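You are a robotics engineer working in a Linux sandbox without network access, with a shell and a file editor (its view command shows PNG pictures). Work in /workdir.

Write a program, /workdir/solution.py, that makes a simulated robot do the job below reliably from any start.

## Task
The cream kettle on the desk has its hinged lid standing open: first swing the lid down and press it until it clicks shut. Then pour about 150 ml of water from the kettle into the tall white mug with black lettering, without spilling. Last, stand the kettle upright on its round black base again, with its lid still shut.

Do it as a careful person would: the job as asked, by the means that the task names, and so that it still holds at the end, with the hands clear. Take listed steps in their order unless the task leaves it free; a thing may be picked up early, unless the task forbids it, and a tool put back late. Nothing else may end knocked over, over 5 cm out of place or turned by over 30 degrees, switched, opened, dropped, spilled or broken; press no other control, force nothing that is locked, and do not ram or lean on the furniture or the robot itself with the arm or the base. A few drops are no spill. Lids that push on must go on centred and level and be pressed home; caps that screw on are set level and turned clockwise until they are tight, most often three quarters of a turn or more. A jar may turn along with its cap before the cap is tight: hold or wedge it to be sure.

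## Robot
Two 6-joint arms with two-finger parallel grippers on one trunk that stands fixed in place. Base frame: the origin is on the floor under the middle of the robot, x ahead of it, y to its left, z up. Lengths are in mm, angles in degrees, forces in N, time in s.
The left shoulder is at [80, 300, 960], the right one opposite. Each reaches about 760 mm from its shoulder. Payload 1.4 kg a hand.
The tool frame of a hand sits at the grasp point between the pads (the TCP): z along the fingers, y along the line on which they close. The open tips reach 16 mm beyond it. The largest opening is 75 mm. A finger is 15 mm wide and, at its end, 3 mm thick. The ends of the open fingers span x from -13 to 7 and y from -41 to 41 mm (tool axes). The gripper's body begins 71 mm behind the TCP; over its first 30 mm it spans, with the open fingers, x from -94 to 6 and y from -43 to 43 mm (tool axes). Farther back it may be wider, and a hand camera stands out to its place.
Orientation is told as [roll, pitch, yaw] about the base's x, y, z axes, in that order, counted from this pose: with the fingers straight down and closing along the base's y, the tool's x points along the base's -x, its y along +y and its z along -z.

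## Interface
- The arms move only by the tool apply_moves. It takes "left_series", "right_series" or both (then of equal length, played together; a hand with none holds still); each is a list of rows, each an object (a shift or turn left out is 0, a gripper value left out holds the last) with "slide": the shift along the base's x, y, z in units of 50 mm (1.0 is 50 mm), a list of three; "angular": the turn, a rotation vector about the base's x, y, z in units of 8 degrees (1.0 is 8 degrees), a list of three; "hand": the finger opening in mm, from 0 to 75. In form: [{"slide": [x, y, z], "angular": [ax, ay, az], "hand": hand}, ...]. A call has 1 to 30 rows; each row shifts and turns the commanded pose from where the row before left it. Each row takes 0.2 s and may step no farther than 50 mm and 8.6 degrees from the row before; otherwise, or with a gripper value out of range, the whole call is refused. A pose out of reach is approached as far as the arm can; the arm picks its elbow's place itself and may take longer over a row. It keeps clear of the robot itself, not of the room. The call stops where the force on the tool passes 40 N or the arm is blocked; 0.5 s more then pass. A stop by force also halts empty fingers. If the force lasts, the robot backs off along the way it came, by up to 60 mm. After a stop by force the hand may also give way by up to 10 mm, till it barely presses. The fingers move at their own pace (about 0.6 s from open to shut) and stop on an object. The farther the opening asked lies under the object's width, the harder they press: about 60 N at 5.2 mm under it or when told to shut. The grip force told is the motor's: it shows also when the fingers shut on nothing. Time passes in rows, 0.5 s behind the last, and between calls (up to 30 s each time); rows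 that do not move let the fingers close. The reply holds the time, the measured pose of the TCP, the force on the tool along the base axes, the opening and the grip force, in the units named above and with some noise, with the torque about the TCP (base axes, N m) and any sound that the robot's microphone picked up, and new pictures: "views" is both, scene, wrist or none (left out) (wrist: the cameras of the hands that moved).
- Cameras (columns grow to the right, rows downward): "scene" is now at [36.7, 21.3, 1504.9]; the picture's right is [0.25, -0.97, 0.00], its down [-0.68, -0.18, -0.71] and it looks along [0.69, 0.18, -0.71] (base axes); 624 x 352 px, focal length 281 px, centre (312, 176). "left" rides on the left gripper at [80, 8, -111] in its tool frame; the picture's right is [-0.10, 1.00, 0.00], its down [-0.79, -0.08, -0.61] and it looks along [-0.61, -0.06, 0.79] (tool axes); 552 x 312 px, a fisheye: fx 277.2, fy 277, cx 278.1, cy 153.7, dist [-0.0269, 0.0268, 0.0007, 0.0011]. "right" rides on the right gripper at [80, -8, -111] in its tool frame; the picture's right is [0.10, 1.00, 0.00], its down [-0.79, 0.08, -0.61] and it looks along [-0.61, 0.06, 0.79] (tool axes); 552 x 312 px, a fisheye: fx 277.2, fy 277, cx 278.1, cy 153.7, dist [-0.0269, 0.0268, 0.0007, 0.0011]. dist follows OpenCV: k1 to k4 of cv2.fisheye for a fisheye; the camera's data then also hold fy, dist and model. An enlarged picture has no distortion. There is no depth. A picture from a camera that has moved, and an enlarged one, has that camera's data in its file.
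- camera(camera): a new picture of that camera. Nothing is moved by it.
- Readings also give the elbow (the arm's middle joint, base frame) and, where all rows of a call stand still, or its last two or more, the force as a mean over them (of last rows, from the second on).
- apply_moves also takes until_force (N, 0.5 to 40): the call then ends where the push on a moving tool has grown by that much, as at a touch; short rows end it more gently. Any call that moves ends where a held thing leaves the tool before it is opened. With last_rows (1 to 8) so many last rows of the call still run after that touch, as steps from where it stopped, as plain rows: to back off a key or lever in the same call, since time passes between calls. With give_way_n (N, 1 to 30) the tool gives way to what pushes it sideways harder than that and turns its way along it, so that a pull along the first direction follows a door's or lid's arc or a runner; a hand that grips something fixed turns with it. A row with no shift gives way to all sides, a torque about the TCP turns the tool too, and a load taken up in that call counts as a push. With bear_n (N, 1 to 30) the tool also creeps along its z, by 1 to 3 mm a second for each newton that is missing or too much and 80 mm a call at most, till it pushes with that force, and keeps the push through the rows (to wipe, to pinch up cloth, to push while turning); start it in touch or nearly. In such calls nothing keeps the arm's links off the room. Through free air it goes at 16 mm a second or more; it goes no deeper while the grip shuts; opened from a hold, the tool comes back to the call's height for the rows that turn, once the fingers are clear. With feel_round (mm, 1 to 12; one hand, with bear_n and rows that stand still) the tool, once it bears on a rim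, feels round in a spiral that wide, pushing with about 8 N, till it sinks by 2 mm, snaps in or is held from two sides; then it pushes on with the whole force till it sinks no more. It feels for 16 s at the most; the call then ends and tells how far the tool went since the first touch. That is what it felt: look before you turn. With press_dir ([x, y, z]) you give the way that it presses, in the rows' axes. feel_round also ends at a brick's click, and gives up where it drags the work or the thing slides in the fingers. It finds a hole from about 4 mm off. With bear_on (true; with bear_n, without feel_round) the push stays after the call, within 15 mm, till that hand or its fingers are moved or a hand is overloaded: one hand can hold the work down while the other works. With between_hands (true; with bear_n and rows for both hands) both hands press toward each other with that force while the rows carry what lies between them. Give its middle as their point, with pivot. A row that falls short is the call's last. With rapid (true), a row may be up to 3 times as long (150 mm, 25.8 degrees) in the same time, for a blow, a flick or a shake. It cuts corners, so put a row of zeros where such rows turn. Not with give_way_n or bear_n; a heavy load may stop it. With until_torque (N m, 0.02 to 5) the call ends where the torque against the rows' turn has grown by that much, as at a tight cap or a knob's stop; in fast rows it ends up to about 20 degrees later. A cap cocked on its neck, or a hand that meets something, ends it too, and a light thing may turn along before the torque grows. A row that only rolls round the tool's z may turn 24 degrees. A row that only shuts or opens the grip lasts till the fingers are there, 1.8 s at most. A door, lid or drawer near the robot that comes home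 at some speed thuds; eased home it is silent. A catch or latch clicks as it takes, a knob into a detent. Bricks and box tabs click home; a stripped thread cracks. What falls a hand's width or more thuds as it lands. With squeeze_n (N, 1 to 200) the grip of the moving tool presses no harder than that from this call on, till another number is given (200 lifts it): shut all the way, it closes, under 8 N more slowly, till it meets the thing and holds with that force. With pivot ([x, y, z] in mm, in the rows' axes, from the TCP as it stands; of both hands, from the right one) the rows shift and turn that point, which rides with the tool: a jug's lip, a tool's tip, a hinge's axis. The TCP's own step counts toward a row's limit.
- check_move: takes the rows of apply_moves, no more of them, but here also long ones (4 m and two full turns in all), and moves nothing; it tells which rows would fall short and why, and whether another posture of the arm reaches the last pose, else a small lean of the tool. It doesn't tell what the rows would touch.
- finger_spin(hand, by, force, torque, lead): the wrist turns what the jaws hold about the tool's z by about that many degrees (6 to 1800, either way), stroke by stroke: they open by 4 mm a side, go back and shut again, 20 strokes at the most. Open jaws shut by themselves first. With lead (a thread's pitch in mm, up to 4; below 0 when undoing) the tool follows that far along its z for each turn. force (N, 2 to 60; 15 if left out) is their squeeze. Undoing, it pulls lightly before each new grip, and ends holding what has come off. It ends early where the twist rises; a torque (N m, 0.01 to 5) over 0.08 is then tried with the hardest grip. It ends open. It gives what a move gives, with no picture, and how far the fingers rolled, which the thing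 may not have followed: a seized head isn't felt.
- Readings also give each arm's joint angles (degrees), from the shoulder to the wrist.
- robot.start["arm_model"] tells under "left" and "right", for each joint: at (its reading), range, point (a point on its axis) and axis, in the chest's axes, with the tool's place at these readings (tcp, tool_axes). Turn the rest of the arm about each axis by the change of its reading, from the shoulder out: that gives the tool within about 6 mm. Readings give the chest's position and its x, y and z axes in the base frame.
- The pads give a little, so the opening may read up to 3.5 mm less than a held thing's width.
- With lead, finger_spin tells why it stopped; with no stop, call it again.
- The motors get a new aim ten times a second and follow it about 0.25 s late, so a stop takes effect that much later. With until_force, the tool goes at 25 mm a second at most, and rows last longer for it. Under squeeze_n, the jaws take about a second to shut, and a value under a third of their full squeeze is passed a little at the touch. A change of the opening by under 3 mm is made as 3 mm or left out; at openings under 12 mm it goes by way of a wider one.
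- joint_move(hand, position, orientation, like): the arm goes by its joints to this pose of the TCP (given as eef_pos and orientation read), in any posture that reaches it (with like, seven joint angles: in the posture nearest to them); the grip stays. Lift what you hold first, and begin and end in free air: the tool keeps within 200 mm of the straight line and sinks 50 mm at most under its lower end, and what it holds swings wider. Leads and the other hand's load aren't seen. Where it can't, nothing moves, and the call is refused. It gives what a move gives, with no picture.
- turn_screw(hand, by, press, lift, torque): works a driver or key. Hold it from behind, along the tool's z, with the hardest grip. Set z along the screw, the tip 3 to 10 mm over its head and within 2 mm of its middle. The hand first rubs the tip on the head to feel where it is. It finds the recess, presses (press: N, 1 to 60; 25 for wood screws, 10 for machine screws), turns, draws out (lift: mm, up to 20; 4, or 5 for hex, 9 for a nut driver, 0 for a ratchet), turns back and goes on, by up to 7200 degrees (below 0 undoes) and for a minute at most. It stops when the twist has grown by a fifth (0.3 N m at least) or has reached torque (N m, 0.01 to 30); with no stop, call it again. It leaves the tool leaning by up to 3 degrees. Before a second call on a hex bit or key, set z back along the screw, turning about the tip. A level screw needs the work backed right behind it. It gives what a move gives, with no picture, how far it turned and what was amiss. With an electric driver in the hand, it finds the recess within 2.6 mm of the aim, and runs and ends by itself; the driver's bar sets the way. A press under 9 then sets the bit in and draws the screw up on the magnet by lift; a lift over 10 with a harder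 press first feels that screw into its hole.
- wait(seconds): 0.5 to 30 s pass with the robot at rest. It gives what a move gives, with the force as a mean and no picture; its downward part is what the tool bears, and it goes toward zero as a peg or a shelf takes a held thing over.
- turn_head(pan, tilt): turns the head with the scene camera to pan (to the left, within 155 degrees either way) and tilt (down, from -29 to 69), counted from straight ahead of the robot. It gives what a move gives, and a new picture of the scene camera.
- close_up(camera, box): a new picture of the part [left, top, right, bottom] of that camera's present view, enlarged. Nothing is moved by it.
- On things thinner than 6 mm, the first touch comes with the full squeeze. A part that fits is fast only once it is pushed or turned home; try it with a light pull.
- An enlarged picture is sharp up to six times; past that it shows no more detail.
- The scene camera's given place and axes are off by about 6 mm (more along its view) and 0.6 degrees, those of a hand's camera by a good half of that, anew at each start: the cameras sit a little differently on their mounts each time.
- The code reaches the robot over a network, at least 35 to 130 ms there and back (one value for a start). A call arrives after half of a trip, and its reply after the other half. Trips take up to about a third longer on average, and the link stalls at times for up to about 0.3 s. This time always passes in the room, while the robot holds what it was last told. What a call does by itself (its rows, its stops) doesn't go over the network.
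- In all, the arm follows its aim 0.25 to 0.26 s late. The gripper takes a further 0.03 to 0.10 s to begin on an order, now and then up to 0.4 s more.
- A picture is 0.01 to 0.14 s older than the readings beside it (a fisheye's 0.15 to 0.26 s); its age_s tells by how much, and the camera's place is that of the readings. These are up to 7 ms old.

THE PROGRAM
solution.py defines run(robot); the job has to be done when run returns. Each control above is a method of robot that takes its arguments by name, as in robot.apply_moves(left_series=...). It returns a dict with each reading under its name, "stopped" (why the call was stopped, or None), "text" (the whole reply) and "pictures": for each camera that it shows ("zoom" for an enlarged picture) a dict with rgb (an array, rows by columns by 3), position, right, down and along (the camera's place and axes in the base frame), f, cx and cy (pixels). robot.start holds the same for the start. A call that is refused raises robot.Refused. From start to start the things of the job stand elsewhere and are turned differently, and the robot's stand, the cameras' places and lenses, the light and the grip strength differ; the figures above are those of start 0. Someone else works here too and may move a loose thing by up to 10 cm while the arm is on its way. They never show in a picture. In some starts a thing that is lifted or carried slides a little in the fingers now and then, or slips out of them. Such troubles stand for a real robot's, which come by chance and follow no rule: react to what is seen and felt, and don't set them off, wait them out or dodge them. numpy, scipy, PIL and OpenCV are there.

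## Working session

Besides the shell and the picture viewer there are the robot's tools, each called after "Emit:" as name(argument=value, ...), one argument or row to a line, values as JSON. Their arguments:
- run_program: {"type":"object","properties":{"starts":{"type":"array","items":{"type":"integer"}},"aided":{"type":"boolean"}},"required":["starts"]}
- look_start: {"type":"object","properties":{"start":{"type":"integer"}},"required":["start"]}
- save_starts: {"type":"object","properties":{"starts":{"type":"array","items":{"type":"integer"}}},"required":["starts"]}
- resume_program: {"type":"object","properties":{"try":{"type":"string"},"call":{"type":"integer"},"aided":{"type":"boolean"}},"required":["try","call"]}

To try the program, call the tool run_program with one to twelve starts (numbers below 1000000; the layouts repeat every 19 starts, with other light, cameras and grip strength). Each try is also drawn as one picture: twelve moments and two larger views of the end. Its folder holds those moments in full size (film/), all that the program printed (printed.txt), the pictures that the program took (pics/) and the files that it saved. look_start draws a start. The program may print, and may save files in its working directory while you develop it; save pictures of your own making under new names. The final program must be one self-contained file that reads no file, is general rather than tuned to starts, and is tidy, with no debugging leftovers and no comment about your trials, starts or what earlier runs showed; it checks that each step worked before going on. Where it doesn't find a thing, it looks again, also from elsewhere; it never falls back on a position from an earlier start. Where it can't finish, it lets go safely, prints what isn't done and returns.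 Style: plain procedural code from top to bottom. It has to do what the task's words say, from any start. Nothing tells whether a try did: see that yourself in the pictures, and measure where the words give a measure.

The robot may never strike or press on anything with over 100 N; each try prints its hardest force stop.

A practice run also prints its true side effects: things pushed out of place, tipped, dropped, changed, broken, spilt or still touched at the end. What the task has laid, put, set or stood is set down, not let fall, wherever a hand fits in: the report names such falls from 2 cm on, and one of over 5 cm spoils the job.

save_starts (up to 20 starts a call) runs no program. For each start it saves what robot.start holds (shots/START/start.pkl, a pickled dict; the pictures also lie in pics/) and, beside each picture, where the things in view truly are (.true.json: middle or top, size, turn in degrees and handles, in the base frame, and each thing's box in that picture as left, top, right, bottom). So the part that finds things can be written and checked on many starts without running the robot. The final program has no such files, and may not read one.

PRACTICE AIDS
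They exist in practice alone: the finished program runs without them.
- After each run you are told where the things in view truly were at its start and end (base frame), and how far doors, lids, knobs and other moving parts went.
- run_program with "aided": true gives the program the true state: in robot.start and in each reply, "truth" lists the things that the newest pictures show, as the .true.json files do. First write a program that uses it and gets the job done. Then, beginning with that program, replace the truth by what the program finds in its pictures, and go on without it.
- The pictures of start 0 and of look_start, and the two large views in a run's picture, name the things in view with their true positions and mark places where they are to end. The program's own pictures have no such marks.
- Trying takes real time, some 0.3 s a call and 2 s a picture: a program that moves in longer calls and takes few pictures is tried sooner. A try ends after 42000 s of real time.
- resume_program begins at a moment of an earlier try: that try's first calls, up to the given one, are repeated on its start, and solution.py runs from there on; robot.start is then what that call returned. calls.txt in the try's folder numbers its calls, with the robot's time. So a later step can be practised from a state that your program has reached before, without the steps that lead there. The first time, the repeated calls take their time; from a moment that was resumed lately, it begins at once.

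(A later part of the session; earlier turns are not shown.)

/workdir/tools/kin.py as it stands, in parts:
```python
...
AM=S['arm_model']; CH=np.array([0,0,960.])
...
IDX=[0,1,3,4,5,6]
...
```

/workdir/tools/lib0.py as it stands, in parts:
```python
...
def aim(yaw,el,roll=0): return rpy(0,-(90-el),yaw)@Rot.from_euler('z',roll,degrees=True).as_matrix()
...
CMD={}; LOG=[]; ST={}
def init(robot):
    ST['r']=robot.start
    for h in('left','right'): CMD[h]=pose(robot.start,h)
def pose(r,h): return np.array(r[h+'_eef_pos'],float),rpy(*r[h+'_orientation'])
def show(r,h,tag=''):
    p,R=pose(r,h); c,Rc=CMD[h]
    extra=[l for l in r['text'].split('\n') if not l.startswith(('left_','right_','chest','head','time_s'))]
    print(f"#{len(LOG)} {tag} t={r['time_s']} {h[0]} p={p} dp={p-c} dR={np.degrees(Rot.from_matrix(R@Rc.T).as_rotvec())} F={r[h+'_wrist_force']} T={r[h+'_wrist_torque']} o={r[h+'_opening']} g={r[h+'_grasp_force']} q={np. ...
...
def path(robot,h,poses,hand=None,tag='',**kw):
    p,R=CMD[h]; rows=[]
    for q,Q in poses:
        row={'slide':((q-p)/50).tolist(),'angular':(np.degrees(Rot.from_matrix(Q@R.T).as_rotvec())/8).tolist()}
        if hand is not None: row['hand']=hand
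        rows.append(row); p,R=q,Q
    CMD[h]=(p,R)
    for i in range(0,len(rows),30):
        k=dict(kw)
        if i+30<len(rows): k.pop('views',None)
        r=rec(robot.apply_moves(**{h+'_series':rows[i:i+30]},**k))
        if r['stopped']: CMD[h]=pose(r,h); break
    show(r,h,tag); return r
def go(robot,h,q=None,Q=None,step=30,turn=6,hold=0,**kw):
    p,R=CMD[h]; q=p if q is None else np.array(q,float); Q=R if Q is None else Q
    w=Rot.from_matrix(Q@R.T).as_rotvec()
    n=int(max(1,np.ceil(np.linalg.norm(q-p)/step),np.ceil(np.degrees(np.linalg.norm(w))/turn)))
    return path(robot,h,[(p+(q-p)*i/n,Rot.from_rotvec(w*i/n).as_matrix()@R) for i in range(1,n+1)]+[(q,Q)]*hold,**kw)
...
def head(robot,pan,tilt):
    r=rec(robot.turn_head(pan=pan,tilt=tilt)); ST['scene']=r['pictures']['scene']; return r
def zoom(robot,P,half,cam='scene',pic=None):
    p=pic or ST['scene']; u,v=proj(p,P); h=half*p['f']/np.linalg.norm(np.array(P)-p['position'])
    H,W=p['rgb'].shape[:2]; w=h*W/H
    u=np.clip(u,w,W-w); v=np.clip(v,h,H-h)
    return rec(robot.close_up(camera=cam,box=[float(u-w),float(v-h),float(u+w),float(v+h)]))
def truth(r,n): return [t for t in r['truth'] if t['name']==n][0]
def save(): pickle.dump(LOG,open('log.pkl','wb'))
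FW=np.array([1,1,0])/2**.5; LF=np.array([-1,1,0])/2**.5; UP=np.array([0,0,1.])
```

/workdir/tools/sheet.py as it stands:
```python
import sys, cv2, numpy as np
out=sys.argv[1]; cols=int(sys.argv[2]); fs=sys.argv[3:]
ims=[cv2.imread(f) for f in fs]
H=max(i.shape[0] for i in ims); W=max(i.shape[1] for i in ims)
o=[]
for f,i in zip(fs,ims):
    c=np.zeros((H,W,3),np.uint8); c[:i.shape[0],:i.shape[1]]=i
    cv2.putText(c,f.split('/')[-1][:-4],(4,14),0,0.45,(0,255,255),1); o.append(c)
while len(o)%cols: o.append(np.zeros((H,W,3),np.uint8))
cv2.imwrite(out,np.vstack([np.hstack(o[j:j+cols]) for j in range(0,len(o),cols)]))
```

View /workdir/v/a.png

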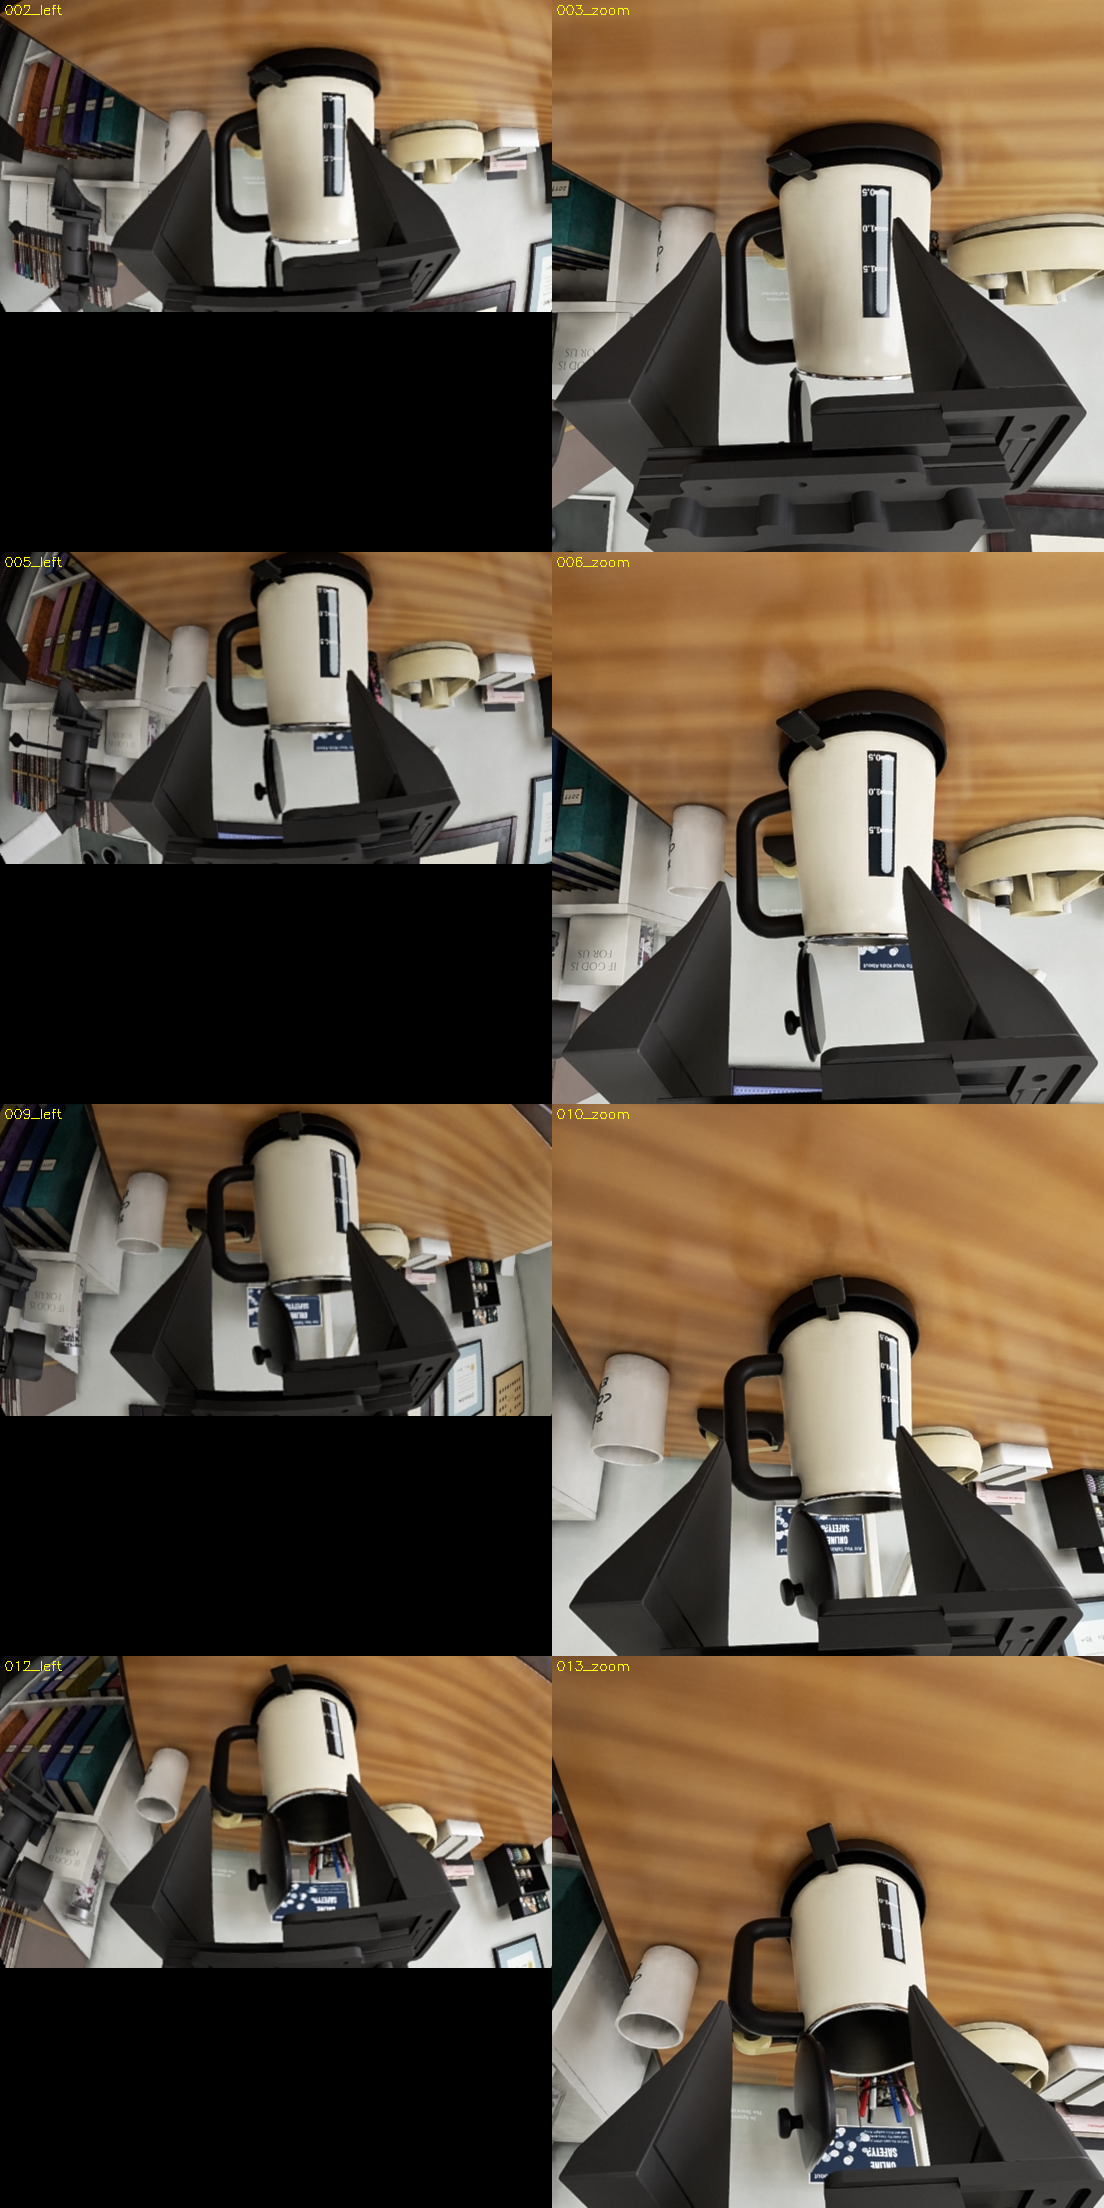

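View /workdir/v/b.png

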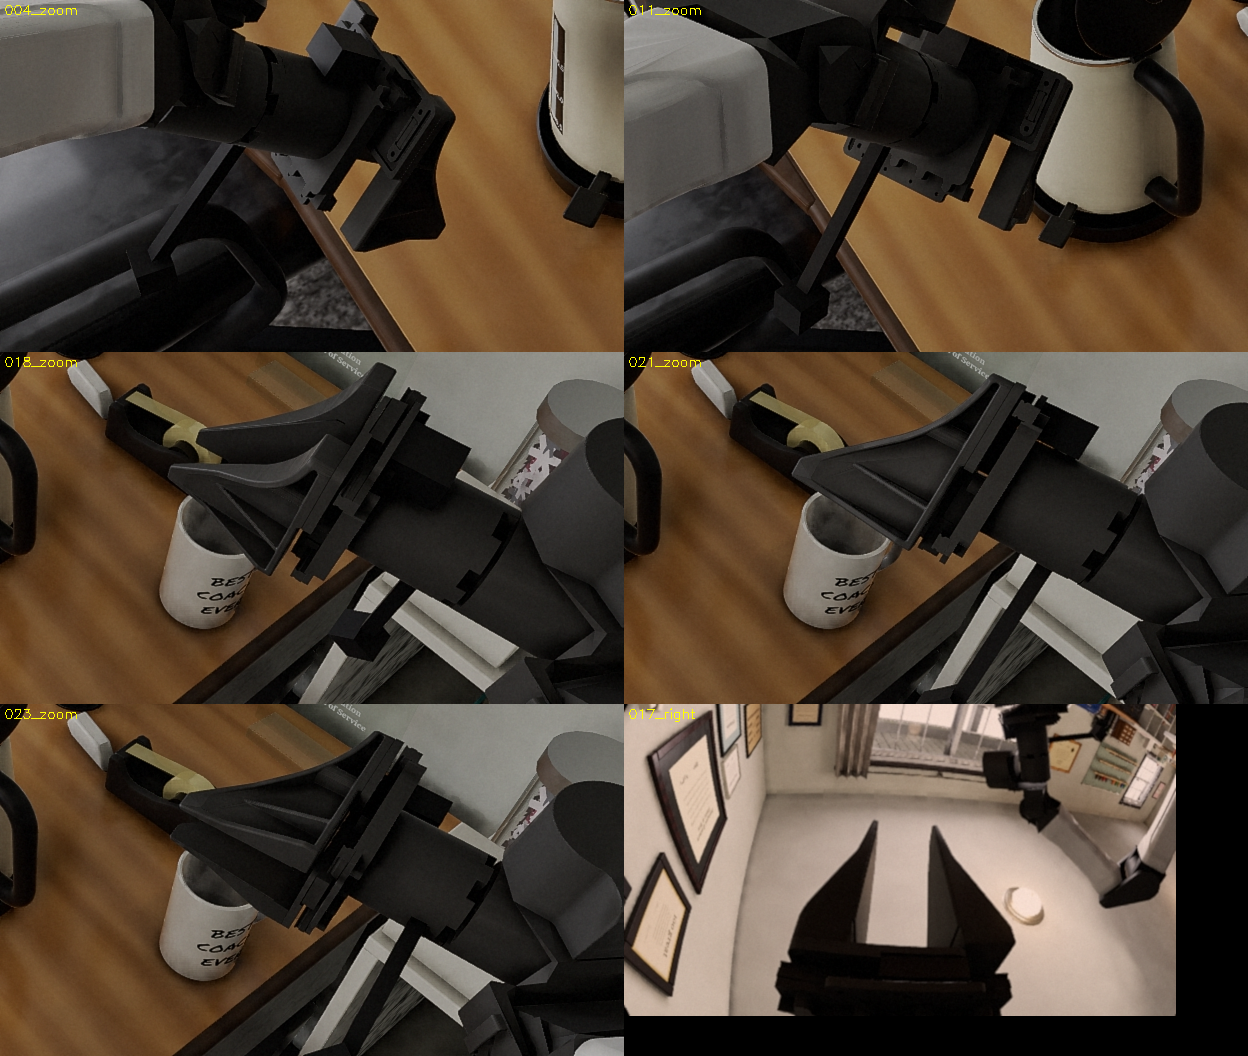

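```bash
cd /workdir; cat >> tools/kin.py <<'E'
def _rm(a,t):
    K=np.array([[0,-a[2],a[1]],[a[2],0,-a[0]],[-a[1],a[0],0]]); return np.eye(3)+np.sin(t)*K+(1-np.cos(t))*K@K
_M={}
for h in AM:
    m=AM[h]; ax=np.array(m['axis'])[IDX]; ax/=np.linalg.norm(ax,axis=1)[:,None]
    u,_,v=np.linalg.svd(np.array(m['tool_axes']).T)
    _M[h]=(ax,np.array(m['point'])[IDX]+CH,np.array(m['at'])[IDX],np.array(m['range'])[IDX],np.array(m['tcp'])+CH,u@v)
def ffk(h,q):
    ax,pt,at,rg,tcp,T=_M[h]; R=np.eye(3); t=np.zeros(3); P=[];A=[]
    for a,c,d in zip(ax,pt,np.radians(q-at)):
        P.append(R@c+t); A.append(R@a); Ri=_rm(a,d); t=R@(c-Ri@c)+t; R=R@Ri
    return R@tcp+t,R@T,np.array(P),np.array(A)
def fik(h,p,R,q=None,it=40):
    rg=_M[h][3]; q=np.array([0,20,100,0,90,0.]) if q is None else q.copy()
    for i in range(it):
        a,b,P,A=ffk(h,q); e=np.r_[p-a,200*Rot.from_matrix(R@b.T).as_rotvec()]
        if np.linalg.norm(e)<.2: break
        J=np.c_[np.cross(A,a-P),200*A].T
        d=np.degrees(np.linalg.solve(J.T@J+30*np.eye(6),J.T@e)); d*=min(1,25/abs(d).max())
        q=np.clip(q+d,rg[:,0],rg[:,1])
    lo=rg[:,0].copy(); lo[2]=25
    mar=min((q-lo).min(),(rg[:,1]-q).min())
    return q,(mar if np.linalg.norm(e)<1 else -np.linalg.norm(e))
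def rot(axis,deg): a=np.array(axis,float); return _rm(a/np.linalg.norm(a),np.radians(deg))
def layouts():
    import json; out=[]
    for i in range(19):
        T={}
        for c in ['scene','left','right']:
            for t in json.load(open(f'/workdir/shots/{i}/pics/000_{c}.true.json'))['things']: T.setdefault(t['name'],t)
        m=T['tall mug']; a=np.radians(m['yaw'])
        out.append((np.array(T['kettle base']['centre'][:2]),np.array(m['centre'][:2])-19.5*np.array([np.cos(a),np.sin(a)]),m['yaw']))
    return out
E
cat > tools/search.py <<'E'
import sys; sys.path.insert(0,'tools')
from kin import *
np.set_printoptions(precision=0,suppress=True,linewidth=190)
L=layouts()
if len(sys.argv)<2:
  for i,(K,M,y) in enumerate(L):
    d=M-K; print(i,K,M,y,'du,dv',np.array([d[0]+d[1],d[0]-d[1]])/2**.5)
Ks=[(615,120),(651,85),(651,156),(686,120),(580,156),(615,191)]
Ms=[(583,-180),(600,-147),(540,-147),(473,-57),(500,-60),(471,-94),(522,-179),(487,-88)]
lip=np.array([72,0,196.])
def graspR(psi,el,bar,sg):
    z=rot([0,0,1],psi)@rot([0,1,0],el)@[1,0,0]
    y=np.cross(bar,z); y*=sg/np.linalg.norm(y)
    return np.c_[np.cross(y,z),y,z]
for h in ['left','right']:
  for name,g,bar in [('V',np.array([-124,0,125.]),[0,0,1]),('T',np.array([-88,0,178.]),[1,0,0])]:
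    for psi in ([-90,-70,-50] if h=='left' else [-45,-20,0,20,45]):
      for el in (0,15,30,45):
        if name=='T' and abs(psi)<40 and el<40: continue
        for sg in (1,-1):
          G=graspR(psi,el,np.array(bar,float),sg); Rk=rot([0,0,1],45)
          m=[fik(h,np.array([*K,766])+Rk@g,Rk@G)[1] for K in Ks]
          if min(m)<3: continue
          res=[]
          for yaw in (-40,-20,0,20,40):
            w=[]
            for M in Ms:
              q=None; mm=99
              for tilt in (0,45,85):
                Rk=rot([0,0,1],yaw)@rot([0,1,0],tilt)
                q,a=fik(h,np.array([*M,{0:1000,45:930,85:895}[tilt]])+Rk@(g-lip),Rk@G,q); mm=min(mm,a)
              w.append(mm)
            res.append(f'{yaw}:{sum(x>3 for x in w)}/{min(w):.0f}')
          print(h,name,psi,el,sg,'grasp',round(min(m)),' '.join(res),flush=True)
E
time python3 tools/search.py
```

```text
0 [615. 120.] [ 540. -147.] -65.0 du,dv [-242.  136.]
1 [651.  85.] [ 583. -180.] -119.0 du,dv [-235.  140.]
2 [651.  85.] [ 539. -131.] -148.0 du,dv [-232.   73.]
3 [615. 120.] [ 534. -161.] -15.0 du,dv [-256.  142.]
4 [651.  85.] [ 500. -132.] 164.0 du,dv [-261.   47.]
5 [615. 120.] [473. -57.] 111.0 du,dv [-226.   25.]
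6 [651. 156.] [514. -74.] 79.0 du,dv [-259.   66.]
7 [615. 120.] [ 510. -103.] 134.0 du,dv [-232.   83.]
8 [615. 120.] [481. -87.] 163.0 du,dv [-241.   51.]
9 [651.  85.] [ 501. -146.] 116.0 du,dv [-269.   57.]
10 [615. 120.] [ 522. -179.] 141.0 du,dv [-277.  146.]
11 [686. 120.] [ 540. -151.] -45.0 du,dv [-295.   89.]
12 [651. 156.] [ 599. -147.] 129.0 du,dv [-251.  178.]
13 [651. 156.] [ 599. -139.] 176.0 du,dv [-245.  172.]
14 [651. 156.] [ 530. -109.] 145.0 du,dv [-273.  102.]
15 [615. 120.] [ 545. -148.] 134.0 du,dv [-239.  140.]
16 [580. 156.] [471. -94.] 172.0 du,dv [-253.  100.]
17 [615. 120.] [500. -59.] 133.0 du,dv [-208.   46.]
18 [615. 191.] [487. -88.] 42.0 du,dv [-288.  106.]
left V -90 0 1 grasp 4 -40:0/-392 -20:4/-25 0:8/7 20:8/11 40:8/20
left V -90 15 1 grasp 37 -40:0/-365 -20:0/-229 0:6/-25 20:8/14 40:8/28
left V -90 30 1 grasp 54 -40:0/-392 -20:0/-330 0:0/-69 20:6/-33 40:6/-49
left V -90 45 1 grasp 38 -40:0/-404 -20:0/-378 0:0/-282 20:4/-77 40:4/-590
left V -70 15 1 grasp 34 -40:0/-255 -20:0/-150 0:4/-78 20:6/-27 40:6/-11
left V -70 30 1 grasp 52 -40:0/-317 -20:0/-239 0:0/-141 20:4/-73 40:5/-43
left V -70 45 1 grasp 42 -40:0/-351 -20:0/-295 0:0/-202 20:0/-130 40:4/-80
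left V -50 0 1 grasp 5 -40:0/-159 -20:0/-114 0:3/-76 20:4/-53 40:4/-57
left V -50 15 1 grasp 39 -40:0/-204 -20:0/-156 0:0/-126 20:4/-85 40:4/-70
left V -50 30 1 grasp 56 -40:0/-254 -20:0/-204 0:0/-162 20:0/-125 40:4/-93
left V -50 45 1 grasp 37 -40:0/-302 -20:0/-256 0:0/-201 20:0/-171 40:1/-118
left T -90 0 1 grasp 12 -40:0/-377 -20:0/-215 0:0/-203 20:0/-204 40:0/-204
left T -90 0 -1 grasp 5 -40:0/-610 -20:4/-34 0:8/9 20:8/13 40:8/22
left T -90 15 1 grasp 36 -40:0/-360 -20:0/-229 0:0/-192 20:0/-199 40:0/-202
left T -90 15 -1 grasp 19 -40:0/-588 -20:0/-152 0:6/-30 20:8/15 40:8/30
left T -90 30 1 grasp 43 -40:0/-385 -20:0/-311 0:0/-196 20:0/-186 40:0/-198
left T -90 30 -1 grasp 12 -40:0/-565 -20:0/-187 0:0/-77 20:6/-27 40:8/10
left T -90 45 1 grasp 28 -40:0/-397 -20:0/-352 0:0/-264 20:0/-159 40:0/-187
left T -90 45 -1 grasp 8 -40:0/-532 -20:0/-212 0:0/-184 20:1/-70 40:4/-44
left T -70 0 1 grasp 7 -40:0/-238 -20:4/-82 0:0/-116 20:0/-166 40:0/-201
left T -70 0 -1 grasp 6 -40:0/-218 -20:2/-94 0:6/-38 20:6/-9 40:6/-28
left T -70 15 1 grasp 34 -40:0/-263 -20:0/-156 0:2/-85 20:0/-128 40:0/-174
left T -70 15 -1 grasp 22 -40:0/-288 -20:0/-145 0:4/-86 20:6/-42 40:6/-16
left T -70 30 1 grasp 39 -40:0/-313 -20:0/-237 0:0/-126 20:0/-89 40:0/-145
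left T -70 30 -1 grasp 17 -40:0/-263 -20:0/-183 0:0/-146 20:4/-74 40:5/-38
left T -70 45 1 grasp 41 -40:0/-348 -20:0/-281 0:0/-211 20:0/-120 40:0/-473
left T -70 45 -1 grasp 12 -40:0/-504 -20:0/-201 0:0/-176 20:0/-127 40:4/-72
left T -50 0 1 grasp 5 -40:0/-161 -20:2/-110 0:0/-82 20:0/-142 40:0/-202
left T -50 0 -1 grasp 12 -40:0/-152 -20:0/-131 0:4/-96 20:4/-79 40:4/-81
left T -50 15 1 grasp 33 -40:0/-217 -20:0/-159 0:2/-109 20:0/-94 40:0/-145
left T -50 15 -1 grasp 23 -40:0/-168 -20:0/-149 0:0/-135 20:4/-99 40:4/-86
left T -50 30 1 grasp 38 -40:0/-266 -20:0/-214 0:0/-155 20:3/-102 40:0/-108
left T -50 30 -1 grasp 19 -40:0/-202 -20:0/-178 0:0/-162 20:0/-131 40:4/-100
left T -50 45 1 grasp 39 -40:0/-311 -20:0/-269 0:0/-210 20:0/-150 40:1/-97
left T -50 45 -1 grasp 15 -40:0/-514 -20:0/-199 0:0/-181 20:0/-169 40:1/-118
right V -45 0 1 grasp 22 -40:0/-314 -20:0/-386 0:0/-341 20:0/-190 40:0/-144
right V -45 15 1 grasp 38 -40:0/-334 -20:0/-362 0:0/-312 20:0/-244 40:0/-218
right V -45 30 1 grasp 39 -40:0/-313 -20:0/-342 0:0/-330 20:0/-299 40:0/-237
right V -20 0 1 grasp 16 -40:0/-261 -20:0/-264 0:0/-176 20:0/-194 40:0/-151
right V -20 15 1 grasp 45 -40:0/-242 -20:0/-248 0:0/-229 20:0/-192 40:0/-208
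right V -20 30 1 grasp 53 -40:0/-243 -20:0/-243 0:0/-271 20:0/-242 40:0/-219
right V -20 45 1 grasp 23 -40:0/-243 -20:0/-286 0:0/-302 20:0/-296 40:0/-275
right V 0 0 1 grasp 15 -40:0/-197 -20:0/-143 0:0/-167 20:0/-168 40:0/-167
right V 0 15 1 grasp 44 -40:0/-190 -20:0/-183 0:0/-173 20:0/-164 40:0/-168
right V 0 30 1 grasp 52 -40:0/-179 -20:0/-220 0:0/-216 20:0/-228 40:0/-225
right V 0 45 1 grasp 21 -40:0/-203 -20:0/-259 0:0/-278 20:0/-278 40:0/-278
right V 20 0 1 grasp 18 -40:0/-105 -20:0/-69 0:0/-130 20:0/-178 40:0/-182
right V 20 15 1 grasp 45 -40:0/-111 -20:0/-111 0:0/-158 20:0/-192 40:0/-209
right V 20 30 1 grasp 40 -40:0/-139 -20:0/-167 0:0/-208 20:0/-232 40:0/-260
right V 45 0 1 grasp 13 -40:8/5 -20:1/-23 0:0/-105 20:0/-175 40:0/-276
right V 45 15 1 grasp 20 -40:8/4 -20:4/-49 0:0/-170 20:0/-227 40:0/-297
right T -45 0 1 grasp 28 -40:0/-445 -20:0/-441 0:0/-431 20:0/-155 40:3/-33
right T -45 0 -1 grasp 24 -40:0/-425 -20:0/-585 0:0/-545 20:0/-167 40:0/-98
right T -45 15 1 grasp 21 -40:0/-374 -20:0/-362 0:0/-241 20:0/-219 40:0/-143
right T 45 0 -1 grasp 16 -40:8/12 -20:6/-1 0:0/-87 20:0/-153 40:0/-542
real	0m42.492s
user	0m41.559s
sys	0m0.148s
```

```bash
cd /workdir; cat > exp2.py <<'E'
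def kinfo(r,tag=''):
    for t in r.get('truth',[]):
        if t['name'] in('kettle','kettle lid','tall mug'): print('     ',tag,{k:v for k,v in t.items() if k in('name','centre','yaw','tilt','now','handles','pivot','axis') or k not in ('size','foot_top_z','moves','shut_open','box')})
def run(robot):
    init(robot)
    K=np.array(truth(robot.start,'kettle base')['centre']); K[2]=0
    head(robot,5,48)
    R=aim(-45,45)
    def arc(a,rho=88,off=14):
        a=np.radians(a); return K+FW*(-61+rho*np.cos(a)-off*np.sin(a))+UP*(965+rho*np.sin(a)+off*np.cos(a)+8)+LF*8
    go(robot,'left',[400,260,1060],R,hand=0)
    r=go(robot,'left',arc(82,off=45)+LF*100,R,hold=1)
    r=go(robot,'left',arc(82,off=45),R,hold=2,views='both'); kinfo(r)
    r=go(robot,'left',arc(82,off=20),R,step=5)
    for a0,a1 in [(82,60),(60,35),(35,12)]:
        r=path(robot,'left',[(arc(a,off=20),R) for a in np.arange(a0,a1-.1,-3)],tag=f'lid {a1}')
        r=zoom(robot,K+UP*980,110); kinfo(r)
    for i in range(4):
        r=go(robot,'left',CMD['left'][0]-UP*10,R,step=2,hold=2,tag='press'); kinfo(r)
        if 'click' in r['text'] or r['stopped']: break
    r=zoom(robot,K+UP*980,110); kinfo(r)
    r=go(robot,'left',arc(0)+UP*60+LF*40,R,hold=1)
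    r=go(robot,'left',K-124*FW+LF*130+UP*960,aim(-45,30),hand=45,hold=1)
    r=zoom(robot,K+UP*900,160); kinfo(r)
    r=go(robot,'left',K-124*FW+LF*70+UP*880,aim(-45,12),hold=2,views='both')
    save()
E
cat tools/lib0.py exp2.py > solution.py
```

```text
(no output)
```

Emit:
run_program(
  starts=[0],
  aided=true,
)

```text
start 0: the program ran to its end; ended at 29 s after 20 calls; force stops 0; side effects: none; picture: runs/004_start0/film.png
truly, at the start (base frame, mm): kettle lid middle [578.0, 82.0, 1022.0], turned to 81.7 degrees (shut 0.0, open 82.0); kettle middle [593.0, 98.0, 864.0], turned -135.0 degrees; tall mug middle [548.0, -165.0, 813.0], turned -65.0 degrees; word block middle [453.0, -318.0, 957.0], turned -135.0 degrees; kettle switch middle [508.0, 149.0, 788.0], turned to 0.0 degrees (shut 0.0, open 14.0); sequin jar middle [516.0, -368.0, 983.0], turned -135.0 degrees; sealed sequin tube middle [516.0, -368.0, 976.0], turned -135.0 degrees; kettle base middle [615.0, 120.0, 761.0], turned -135.0 degrees; sequin jar lid middle [516.0, -368.0, 1062.0], turned -135.0 degrees; sequin jar middle [544.0, -453.0, 983.0], turned -135.0 degrees; sealed sequin tube middle [544.0, -453.0, 976.0], turned -135.0 degrees; desk top right drawer middle [566.0, 125.0, 636.0], slid to 0.0 (shut 0.0, open 330.0); sequin jar lid middle [544.0, -453.0, 1062.0], turned -135.0 degrees; paper holder middle [477.0, -534.0, 1025.0], turned -135.0 degrees; banded paper bundle middle [506.0, -503.0, 1063.0], turned -135.0 degrees; banded paper bundle middle [486.0, -523.0, 1063.0], turned -135.0 degrees
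truly, at the end (base frame, mm): kettle lid middle [613.0, 117.0, 968.0], turned to 2.9 degrees (shut 0.0, open 82.0); kettle middle [593.0, 98.0, 864.0], turned -135.0 degrees; tall mug middle [548.0, -165.0, 813.0], turned -65.0 degrees; kettle switch middle [508.0, 149.0, 788.0], turned to 0.0 degrees (shut 0.0, open 14.0); word block middle [453.0, -318.0, 957.0], turned -135.0 degrees; kettle base middle [615.0, 120.0, 761.0], turned -135.0 degrees; sequin jar middle [516.0, -368.0, 983.0], turned -135.0 degrees; sealed sequin tube middle [516.0, -368.0, 976.0], turned -135.0 degrees; sequin jar lid middle [516.0, -368.0, 1062.0], turned -135.0 degrees; sequin jar middle [544.0, -453.0, 983.0], turned -135.0 degrees; sealed sequin tube middle [544.0, -453.0, 976.0], turned -135.0 degrees; tape dispenser middle [728.0, -120.0, 786.0], turned -130.0 degrees; sequin jar lid middle [544.0, -453.0, 1062.0], turned -135.0 degrees; paper holder middle [477.0, -534.0, 1025.0], turned -135.0 degrees; banded paper bundle middle [506.0, -503.0, 1063.0], turned -135.0 degrees; banded paper bundle middle [486.0, -523.0, 1063.0], turned -135.0 degrees
truly, parts that move: kettle lid turns from 0 (shut) to 82 (open) degrees: 81.7 at the start, 2.5 to 81.7 on the way, 2.9 at the end; kettle switch turns from 0 (shut) to 14 (open) degrees: 0 at the start, 0 to 0 on the way, 0 at the end; desk top right drawer slides from 0 (shut) to 330 (open) mm: 0 at the start, 0 to 0 on the way, 0 at the end
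0]], 'axis': [0.71, -0.71, 0.0], 'pivot': [572.0, 77.0, 965.0], 'now': 2.6}
       {'name': 'kettle', 'centre': [593.0, 98.0, 864.0], 'yaw': -135.0, 'tilt': 0, 'handles': [[527.0, 32.0, 879.0]]}
       {'name': 'tall mug', 'centre': [548.0, -165.0, 813.0], 'yaw': -65.0, 'tilt': 0, 'handles': [[570.0, -213.0, 821.0]]}
#15 press t=23.4 l p=[ 604.5  124.3 1002.1] dp=[-18.7 -15.2  28.4] dR=[-1.  -0.7 -0.2] F=[1.7, 0.5, 5.4] T=[0.08, 0.14, 0.03] o=0.0 g=41.4 q=[ 13  42   0  50  46  67 -23]  ["left joints allow a turn about the tool's z of: [90.0, -140.0]"]
       {'name': 'kettle lid', 'centre': [613.0, 117.0, 967.0], 'handles': [[624.0, 129.0, 992.0]], 'axis': [0.71, -0.71, 0.0], 'pivot': [572.0, 77.0, 965.0], 'now': 2.5}
       {'name': 'kettle', 'centre': [593.0, 98.0, 864.0], 'yaw': -135.0, 'tilt': 0, 'handles': [[527.0, 32.0, 879.0]]}
       {'name': 'tall mug', 'centre': [548.0, -165.0, 813.0], 'yaw': -65.0, 'tilt': 0, 'handles': [[570.0, -213.0, 821.0]]}
       {'name': 'kettle lid', 'centre': [613.0, 117.0, 967.0], 'handles': [[624.0, 129.0, 992.0]], 'axis': [0.71, -0.71, 0.0], 'pivot': [572.0, 77.0, 965.0], 'now': 2.5}
       {'name': 'kettle', 'centre': [593.0, 98.0, 864.0], 'yaw': -135.0, 'tilt': 0, 'handles': [[527.0, 32.0, 879.0]]}
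       {'name': 'tall mug', 'centre': [548.0, -165.0, 813.0], 'yaw': -65.0, 'tilt': 0, 'handles': [[570.0, -213.0, 821.0]]}
#17  t=24.9 l p=[ 585.   157.8 1054.1] dp=[-15.2 -15.2   7.1] dR=[0.1 0.2 0.3] F=[-3.1, -0.4, -2.6] T=[-0.06, -0.07, 0.06] o=0.0 g=40.8 q=[ 10  41   0  39  61  66 -26]  ["left joints allow a turn about the tool's z of: [90.0, -150.0]"]
#18  t=27.1 l p=[418.1 112.1 969.5] dp=[-17.3 -12.1   9.5] dR=[ 0.2  0.6 -0. ] F=[4.5, -0.3, -0.2] T=[0.01, 0.07, -0.06] o=45.0 g=0.0 q=[ 20  -6   0 130  -2  69 -13]  ["left joints allow a turn about the tool's z of: [100.0, -130.0]"]
       {'name': 'kettle lid', 'centre': [613.0, 117.0, 968.0], 'handles': [[623.0, 128.0, 992.0]], 'axis': [0.71, -0.71, 0.0], 'pivot': [572.0, 77.0, 965.0], 'now': 2.9}
       {'name': 'kettle', 'centre': [593.0, 98.0, 864.0], 'yaw': -135.0, 'tilt': 0, 'handles': [[527.0, 32.0, 879.0]]}
       {'name': 'tall mug', 'centre': [548.0, -165.0, 813.0], 'yaw': -65.0, 'tilt': 0, 'handles': [[570.0, -213.0, 821.0]]}
#20  t=28.9 l p=[465.1  70.3 895.9] dp=[-12.7 -11.5  15.9] dR=[ 0.1 -0.7  0.4] F=[0.0, 0.8, 2.5] T=[0.06, 0.03, 0.02] o=45.0 g=0.2 q=[ 22  22   0 141 -61  69  -5]  ["left joints allow a turn about the tool's z of: [110.0, -120.0]"]
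```

```bash
cd /workdir; grep -v "'name': 'kettle',\|tall mug" runs/004_start0/printed.txt | sed 's/\["left joints allow[^]]*\]"\]//; s/.*kettle lid.*now/    lid/' | head -28; P=runs/004_start0/pics; ls $P | grep png | tr '\n' ' '; python3 tools/sheet.py v/a.png 2 $(ls $P/*.png | tail -n +5)
```

```text
#2  t=4.0 l p=[ 399.7  261.7 1053.5] dp=[-0.3  1.7 -6.5] dR=[0.  1.1 0.1] F=[4.4, 0.2, 2.0] T=[-0.01, 0.07, 0.02] o=0.0 g=40.8 q=[ -5  -6   0  99  54  58 -40]  
#3  t=5.8 l p=[ 471.1  131.6 1068.3] dp=[-1.5  1.2  1.9] dR=[-0.1 -0.1 -0.2] F=[-3.7, 2.0, -2.7] T=[-0.04, -0.04, -0.05] o=0.0 g=40.5 q=[ 17  11   0  81  47  70 -21]  
#4  t=7.6 l p=[ 543.    62.2 1070.7] dp=[-0.4  2.5  4.3] dR=[-0.4 -0.8 -0.2] F=[-6.3, 2.8, -4.5] T=[-0.04, -0.08, -0.12] o=0.0 g=40.8 q=[ 23  35   0  47  55  74 -16]  
    lid': 81.7}
#5  t=9.2 l p=[ 561.1   76.2 1066.2] dp=[ 0.2 -1.   3.3] dR=[-0.2 -0.5  0.4] F=[-9.5, 2.2, -4.8] T=[0.01, -0.09, 0.1] o=0.0 g=41.1 q=[ 20  39   0  40  58  73 -18]  
#6 lid 60 t=11.4 l p=[ 583.1   99.1 1060.5] dp=[-0.9 -1.2  0.8] dR=[-0.  -0.1  0.3] F=[-10.4, 2.0, -5.4] T=[-0.01, -0.06, 0.04] o=0.0 g=41.1 q=[ 17  48   0  26  65  71 -20]  
    lid': 2.9}
#8 lid 35 t=13.1 l p=[ 587.6  110.8 1018.4] dp=[-20.6 -13.8 -22.5] dR=[1.6 5.6 0.3] F=[-7.3, 1.8, -7.1] T=[0.07, 0.1, 0.08] o=0.0 g=40.8 q=[ 15  55   0  19  70  70 -22]  ["left hand out of reach, approached as far as the arm can: row 5 (row 5: the arm can't take that pose from this posture; short by 6.0 mm and 0.0 degrees)", "left joints allow a turn about the tool's z of: [90.0, 0.0]"]
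    lid': 2.9}
#10 lid 12 t=15.3 l p=[ 607.3  123.7 1019.2] dp=[-15.9 -15.8   5.5] dR=[0.3 1.  0.3] F=[11.2, -3.9, 5.2] T=[0.1, 0.1, 0.07] o=0.0 g=41.3 q=[ 13  50   0  31  59  68 -23]  
    lid': 2.9}
#12 press t=17.4 l p=[ 606.1  124.5 1007.3] dp=[-17.1 -15.    3.6] dR=[0.3 1.4 0.3] F=[8.9, -2.2, 3.4] T=[0.06, 0.09, 0.06] o=0.0 g=41.2 q=[ 13  48   0  38  55  68 -23]  
    lid': 2.8}
#13 press t=19.4 l p=[ 605.5  124.3 1003.9] dp=[-17.7 -15.2  10.2] dR=[0.  0.8 0.2] F=[6.5, -1.8, 4.3] T=[0.09, 0.1, 0.08] o=0.0 g=40.8 q=[ 13  46   0  43  52  68 -23]  
    lid': 2.7}
#14 press t=21.4 l p=[ 604.8  124.6 1003. ] dp=[-18.4 -14.9  19.3] dR=[-0.4 -0.   0. ] F=[7.0, -1.0, 5.5] T=[0.04, 0.16, 0.03] o=0.0 g=40.8 q=[ 13  44   0  47  49  68 -23]  
    lid': 2.6}
#15 press t=23.4 l p=[ 604.5  124.3 1002.1] dp=[-18.7 -15.2  28.4] dR=[-1.  -0.7 -0.2] F=[1.7, 0.5, 5.4] T=[0.08, 0.14, 0.03] o=0.0 g=41.4 q=[ 13  42   0  50  46  67 -23]  
    lid': 2.5}
    lid': 2.5}
#17  t=24.9 l p=[ 585.   157.8 1054.1] dp=[-15.2 -15.2   7.1] dR=[0.1 0.2 0.3] F=[-3.1, -0.4, -2.6] T=[-0.06, -0.07, 0.06] o=0.0 g=40.8 q=[ 10  41   0  39  61  66 -26]  
#18  t=27.1 l p=[418.1 112.1 969.5] dp=[-17.3 -12.1   9.5] dR=[ 0.2  0.6 -0. ] F=[4.5, -0.3, -0.2] T=[0.01, 0.07, -0.06] o=45.0 g=0.0 q=[ 20  -6   0 130  -2  69 -13]  
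    lid': 2.9}
#20  t=28.9 l p=[465.1  70.3 895.9] dp=[-12.7 -11.5  15.9] dR=[ 0.1 -0.7  0.4] F=[0.0, 0.8, 2.5] T=[0.06, 0.03, 0.02] o=45.0 g=0.2 q=[ 22  22   0 141 -61  69  -5]  
000_left.png 000_right.png 000_scene.png 001_scene.png 004_left.png 004_scene.png 007_zoom.png 010_zoom.png 012_zoom.png 018_zoom.png 022_zoom.png 023_left.png 023_scene.png 
```

View /workdir/v/a.png

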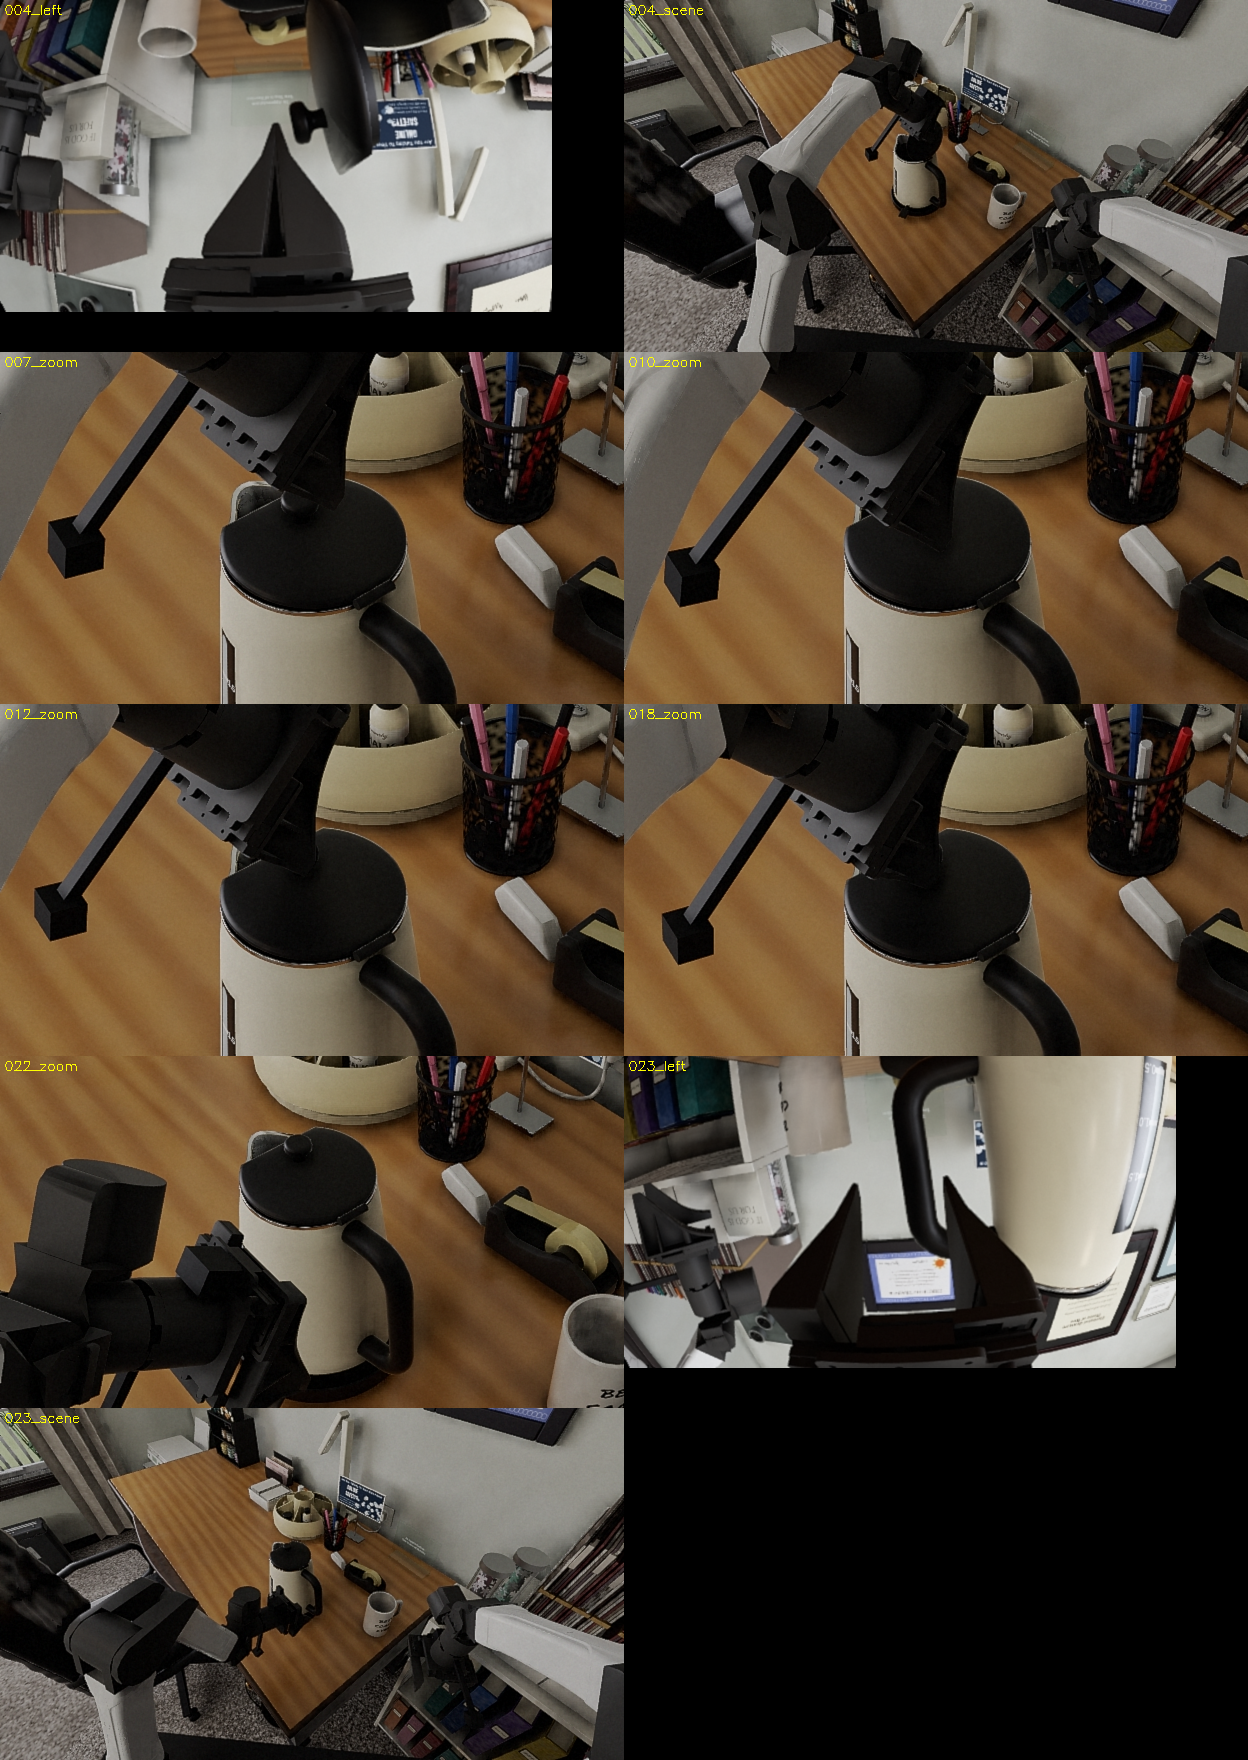

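```bash
cd /workdir; python3 - <<'E'
s=open('tools/lib0.py').read()
s=s.replace("""if not l.startswith(('left_','right_','chest','head','time_s'))]""","""if not l.startswith(('left_','right_','chest','head','time_s','left joints allow','right joints allow'))]""")
s=s.replace("if r['stopped']: CMD[h]=pose(r,h); break","if r['stopped'] or 'out of reach' in r['text']: CMD[h]=pose(r,h); break")
s+='''
def kinfo(r,tag=''):
    o=[]
    for t in r.get('truth',[]):
        if t['name']=='kettle': o.append(f"K c={t['centre']} yaw={t['yaw']} tilt={t['tilt']} h={t['handles'][0]}")
        if t['name']=='kettle lid': o.append(f"lid={t['now']} piv={t['pivot']} ax={t['axis']}")
        if t['name'] in('kettle','tall mug'):
            x={k:v for k,v in t.items() if k not in ('name','centre','yaw','tilt','now','handles','size','foot_top_z','box')}
            if x: o.append(str(x))
    print('      ',tag,' | '.join(o))
'''
open('tools/lib0.py','w').write(s)
E
cat > exp3.py <<'E'
def run(robot):
    init(robot)
    K=np.array([615,120,0.])
    head(robot,5,48)
    R=aim(-35,30)
    P=K+FW*20+LF*38
    go(robot,'left',P+UP*1020,R,hand=0,hold=2)
    r=go(robot,'left',P+UP*985,R,step=5,hold=2,views='both'); kinfo(r)
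    for n in (8,14,20,26,30):
        r=path(robot,'left',[CMD['left']]*8,bear_n=n,press_dir=[0,0,-1],tag=f'bear {n}'); kinfo(r)
        if 'click' in r['text'] or r['stopped']: break
    r=zoom(robot,K+UP*980,110); kinfo(r)
    r=path(robot,'left',[CMD['left']]*3,tag='still')
    CMD['left']=pose(r,'left')
    r=go(robot,'left',CMD['left'][0]+UP*60+LF*30,R,hold=2)
    r=go(robot,'left',K-124*FW+LF*130+UP*960,aim(-45,30),hand=45,hold=1)
    r=zoom(robot,K+UP*900,160); kinfo(r)
    r=go(robot,'left',K-126*FW+LF*70+UP*875,aim(-45,10),hold=2,views='wrist')
    save()
E
cat tools/lib0.py exp3.py > solution.py
```

```text
(no output)
```

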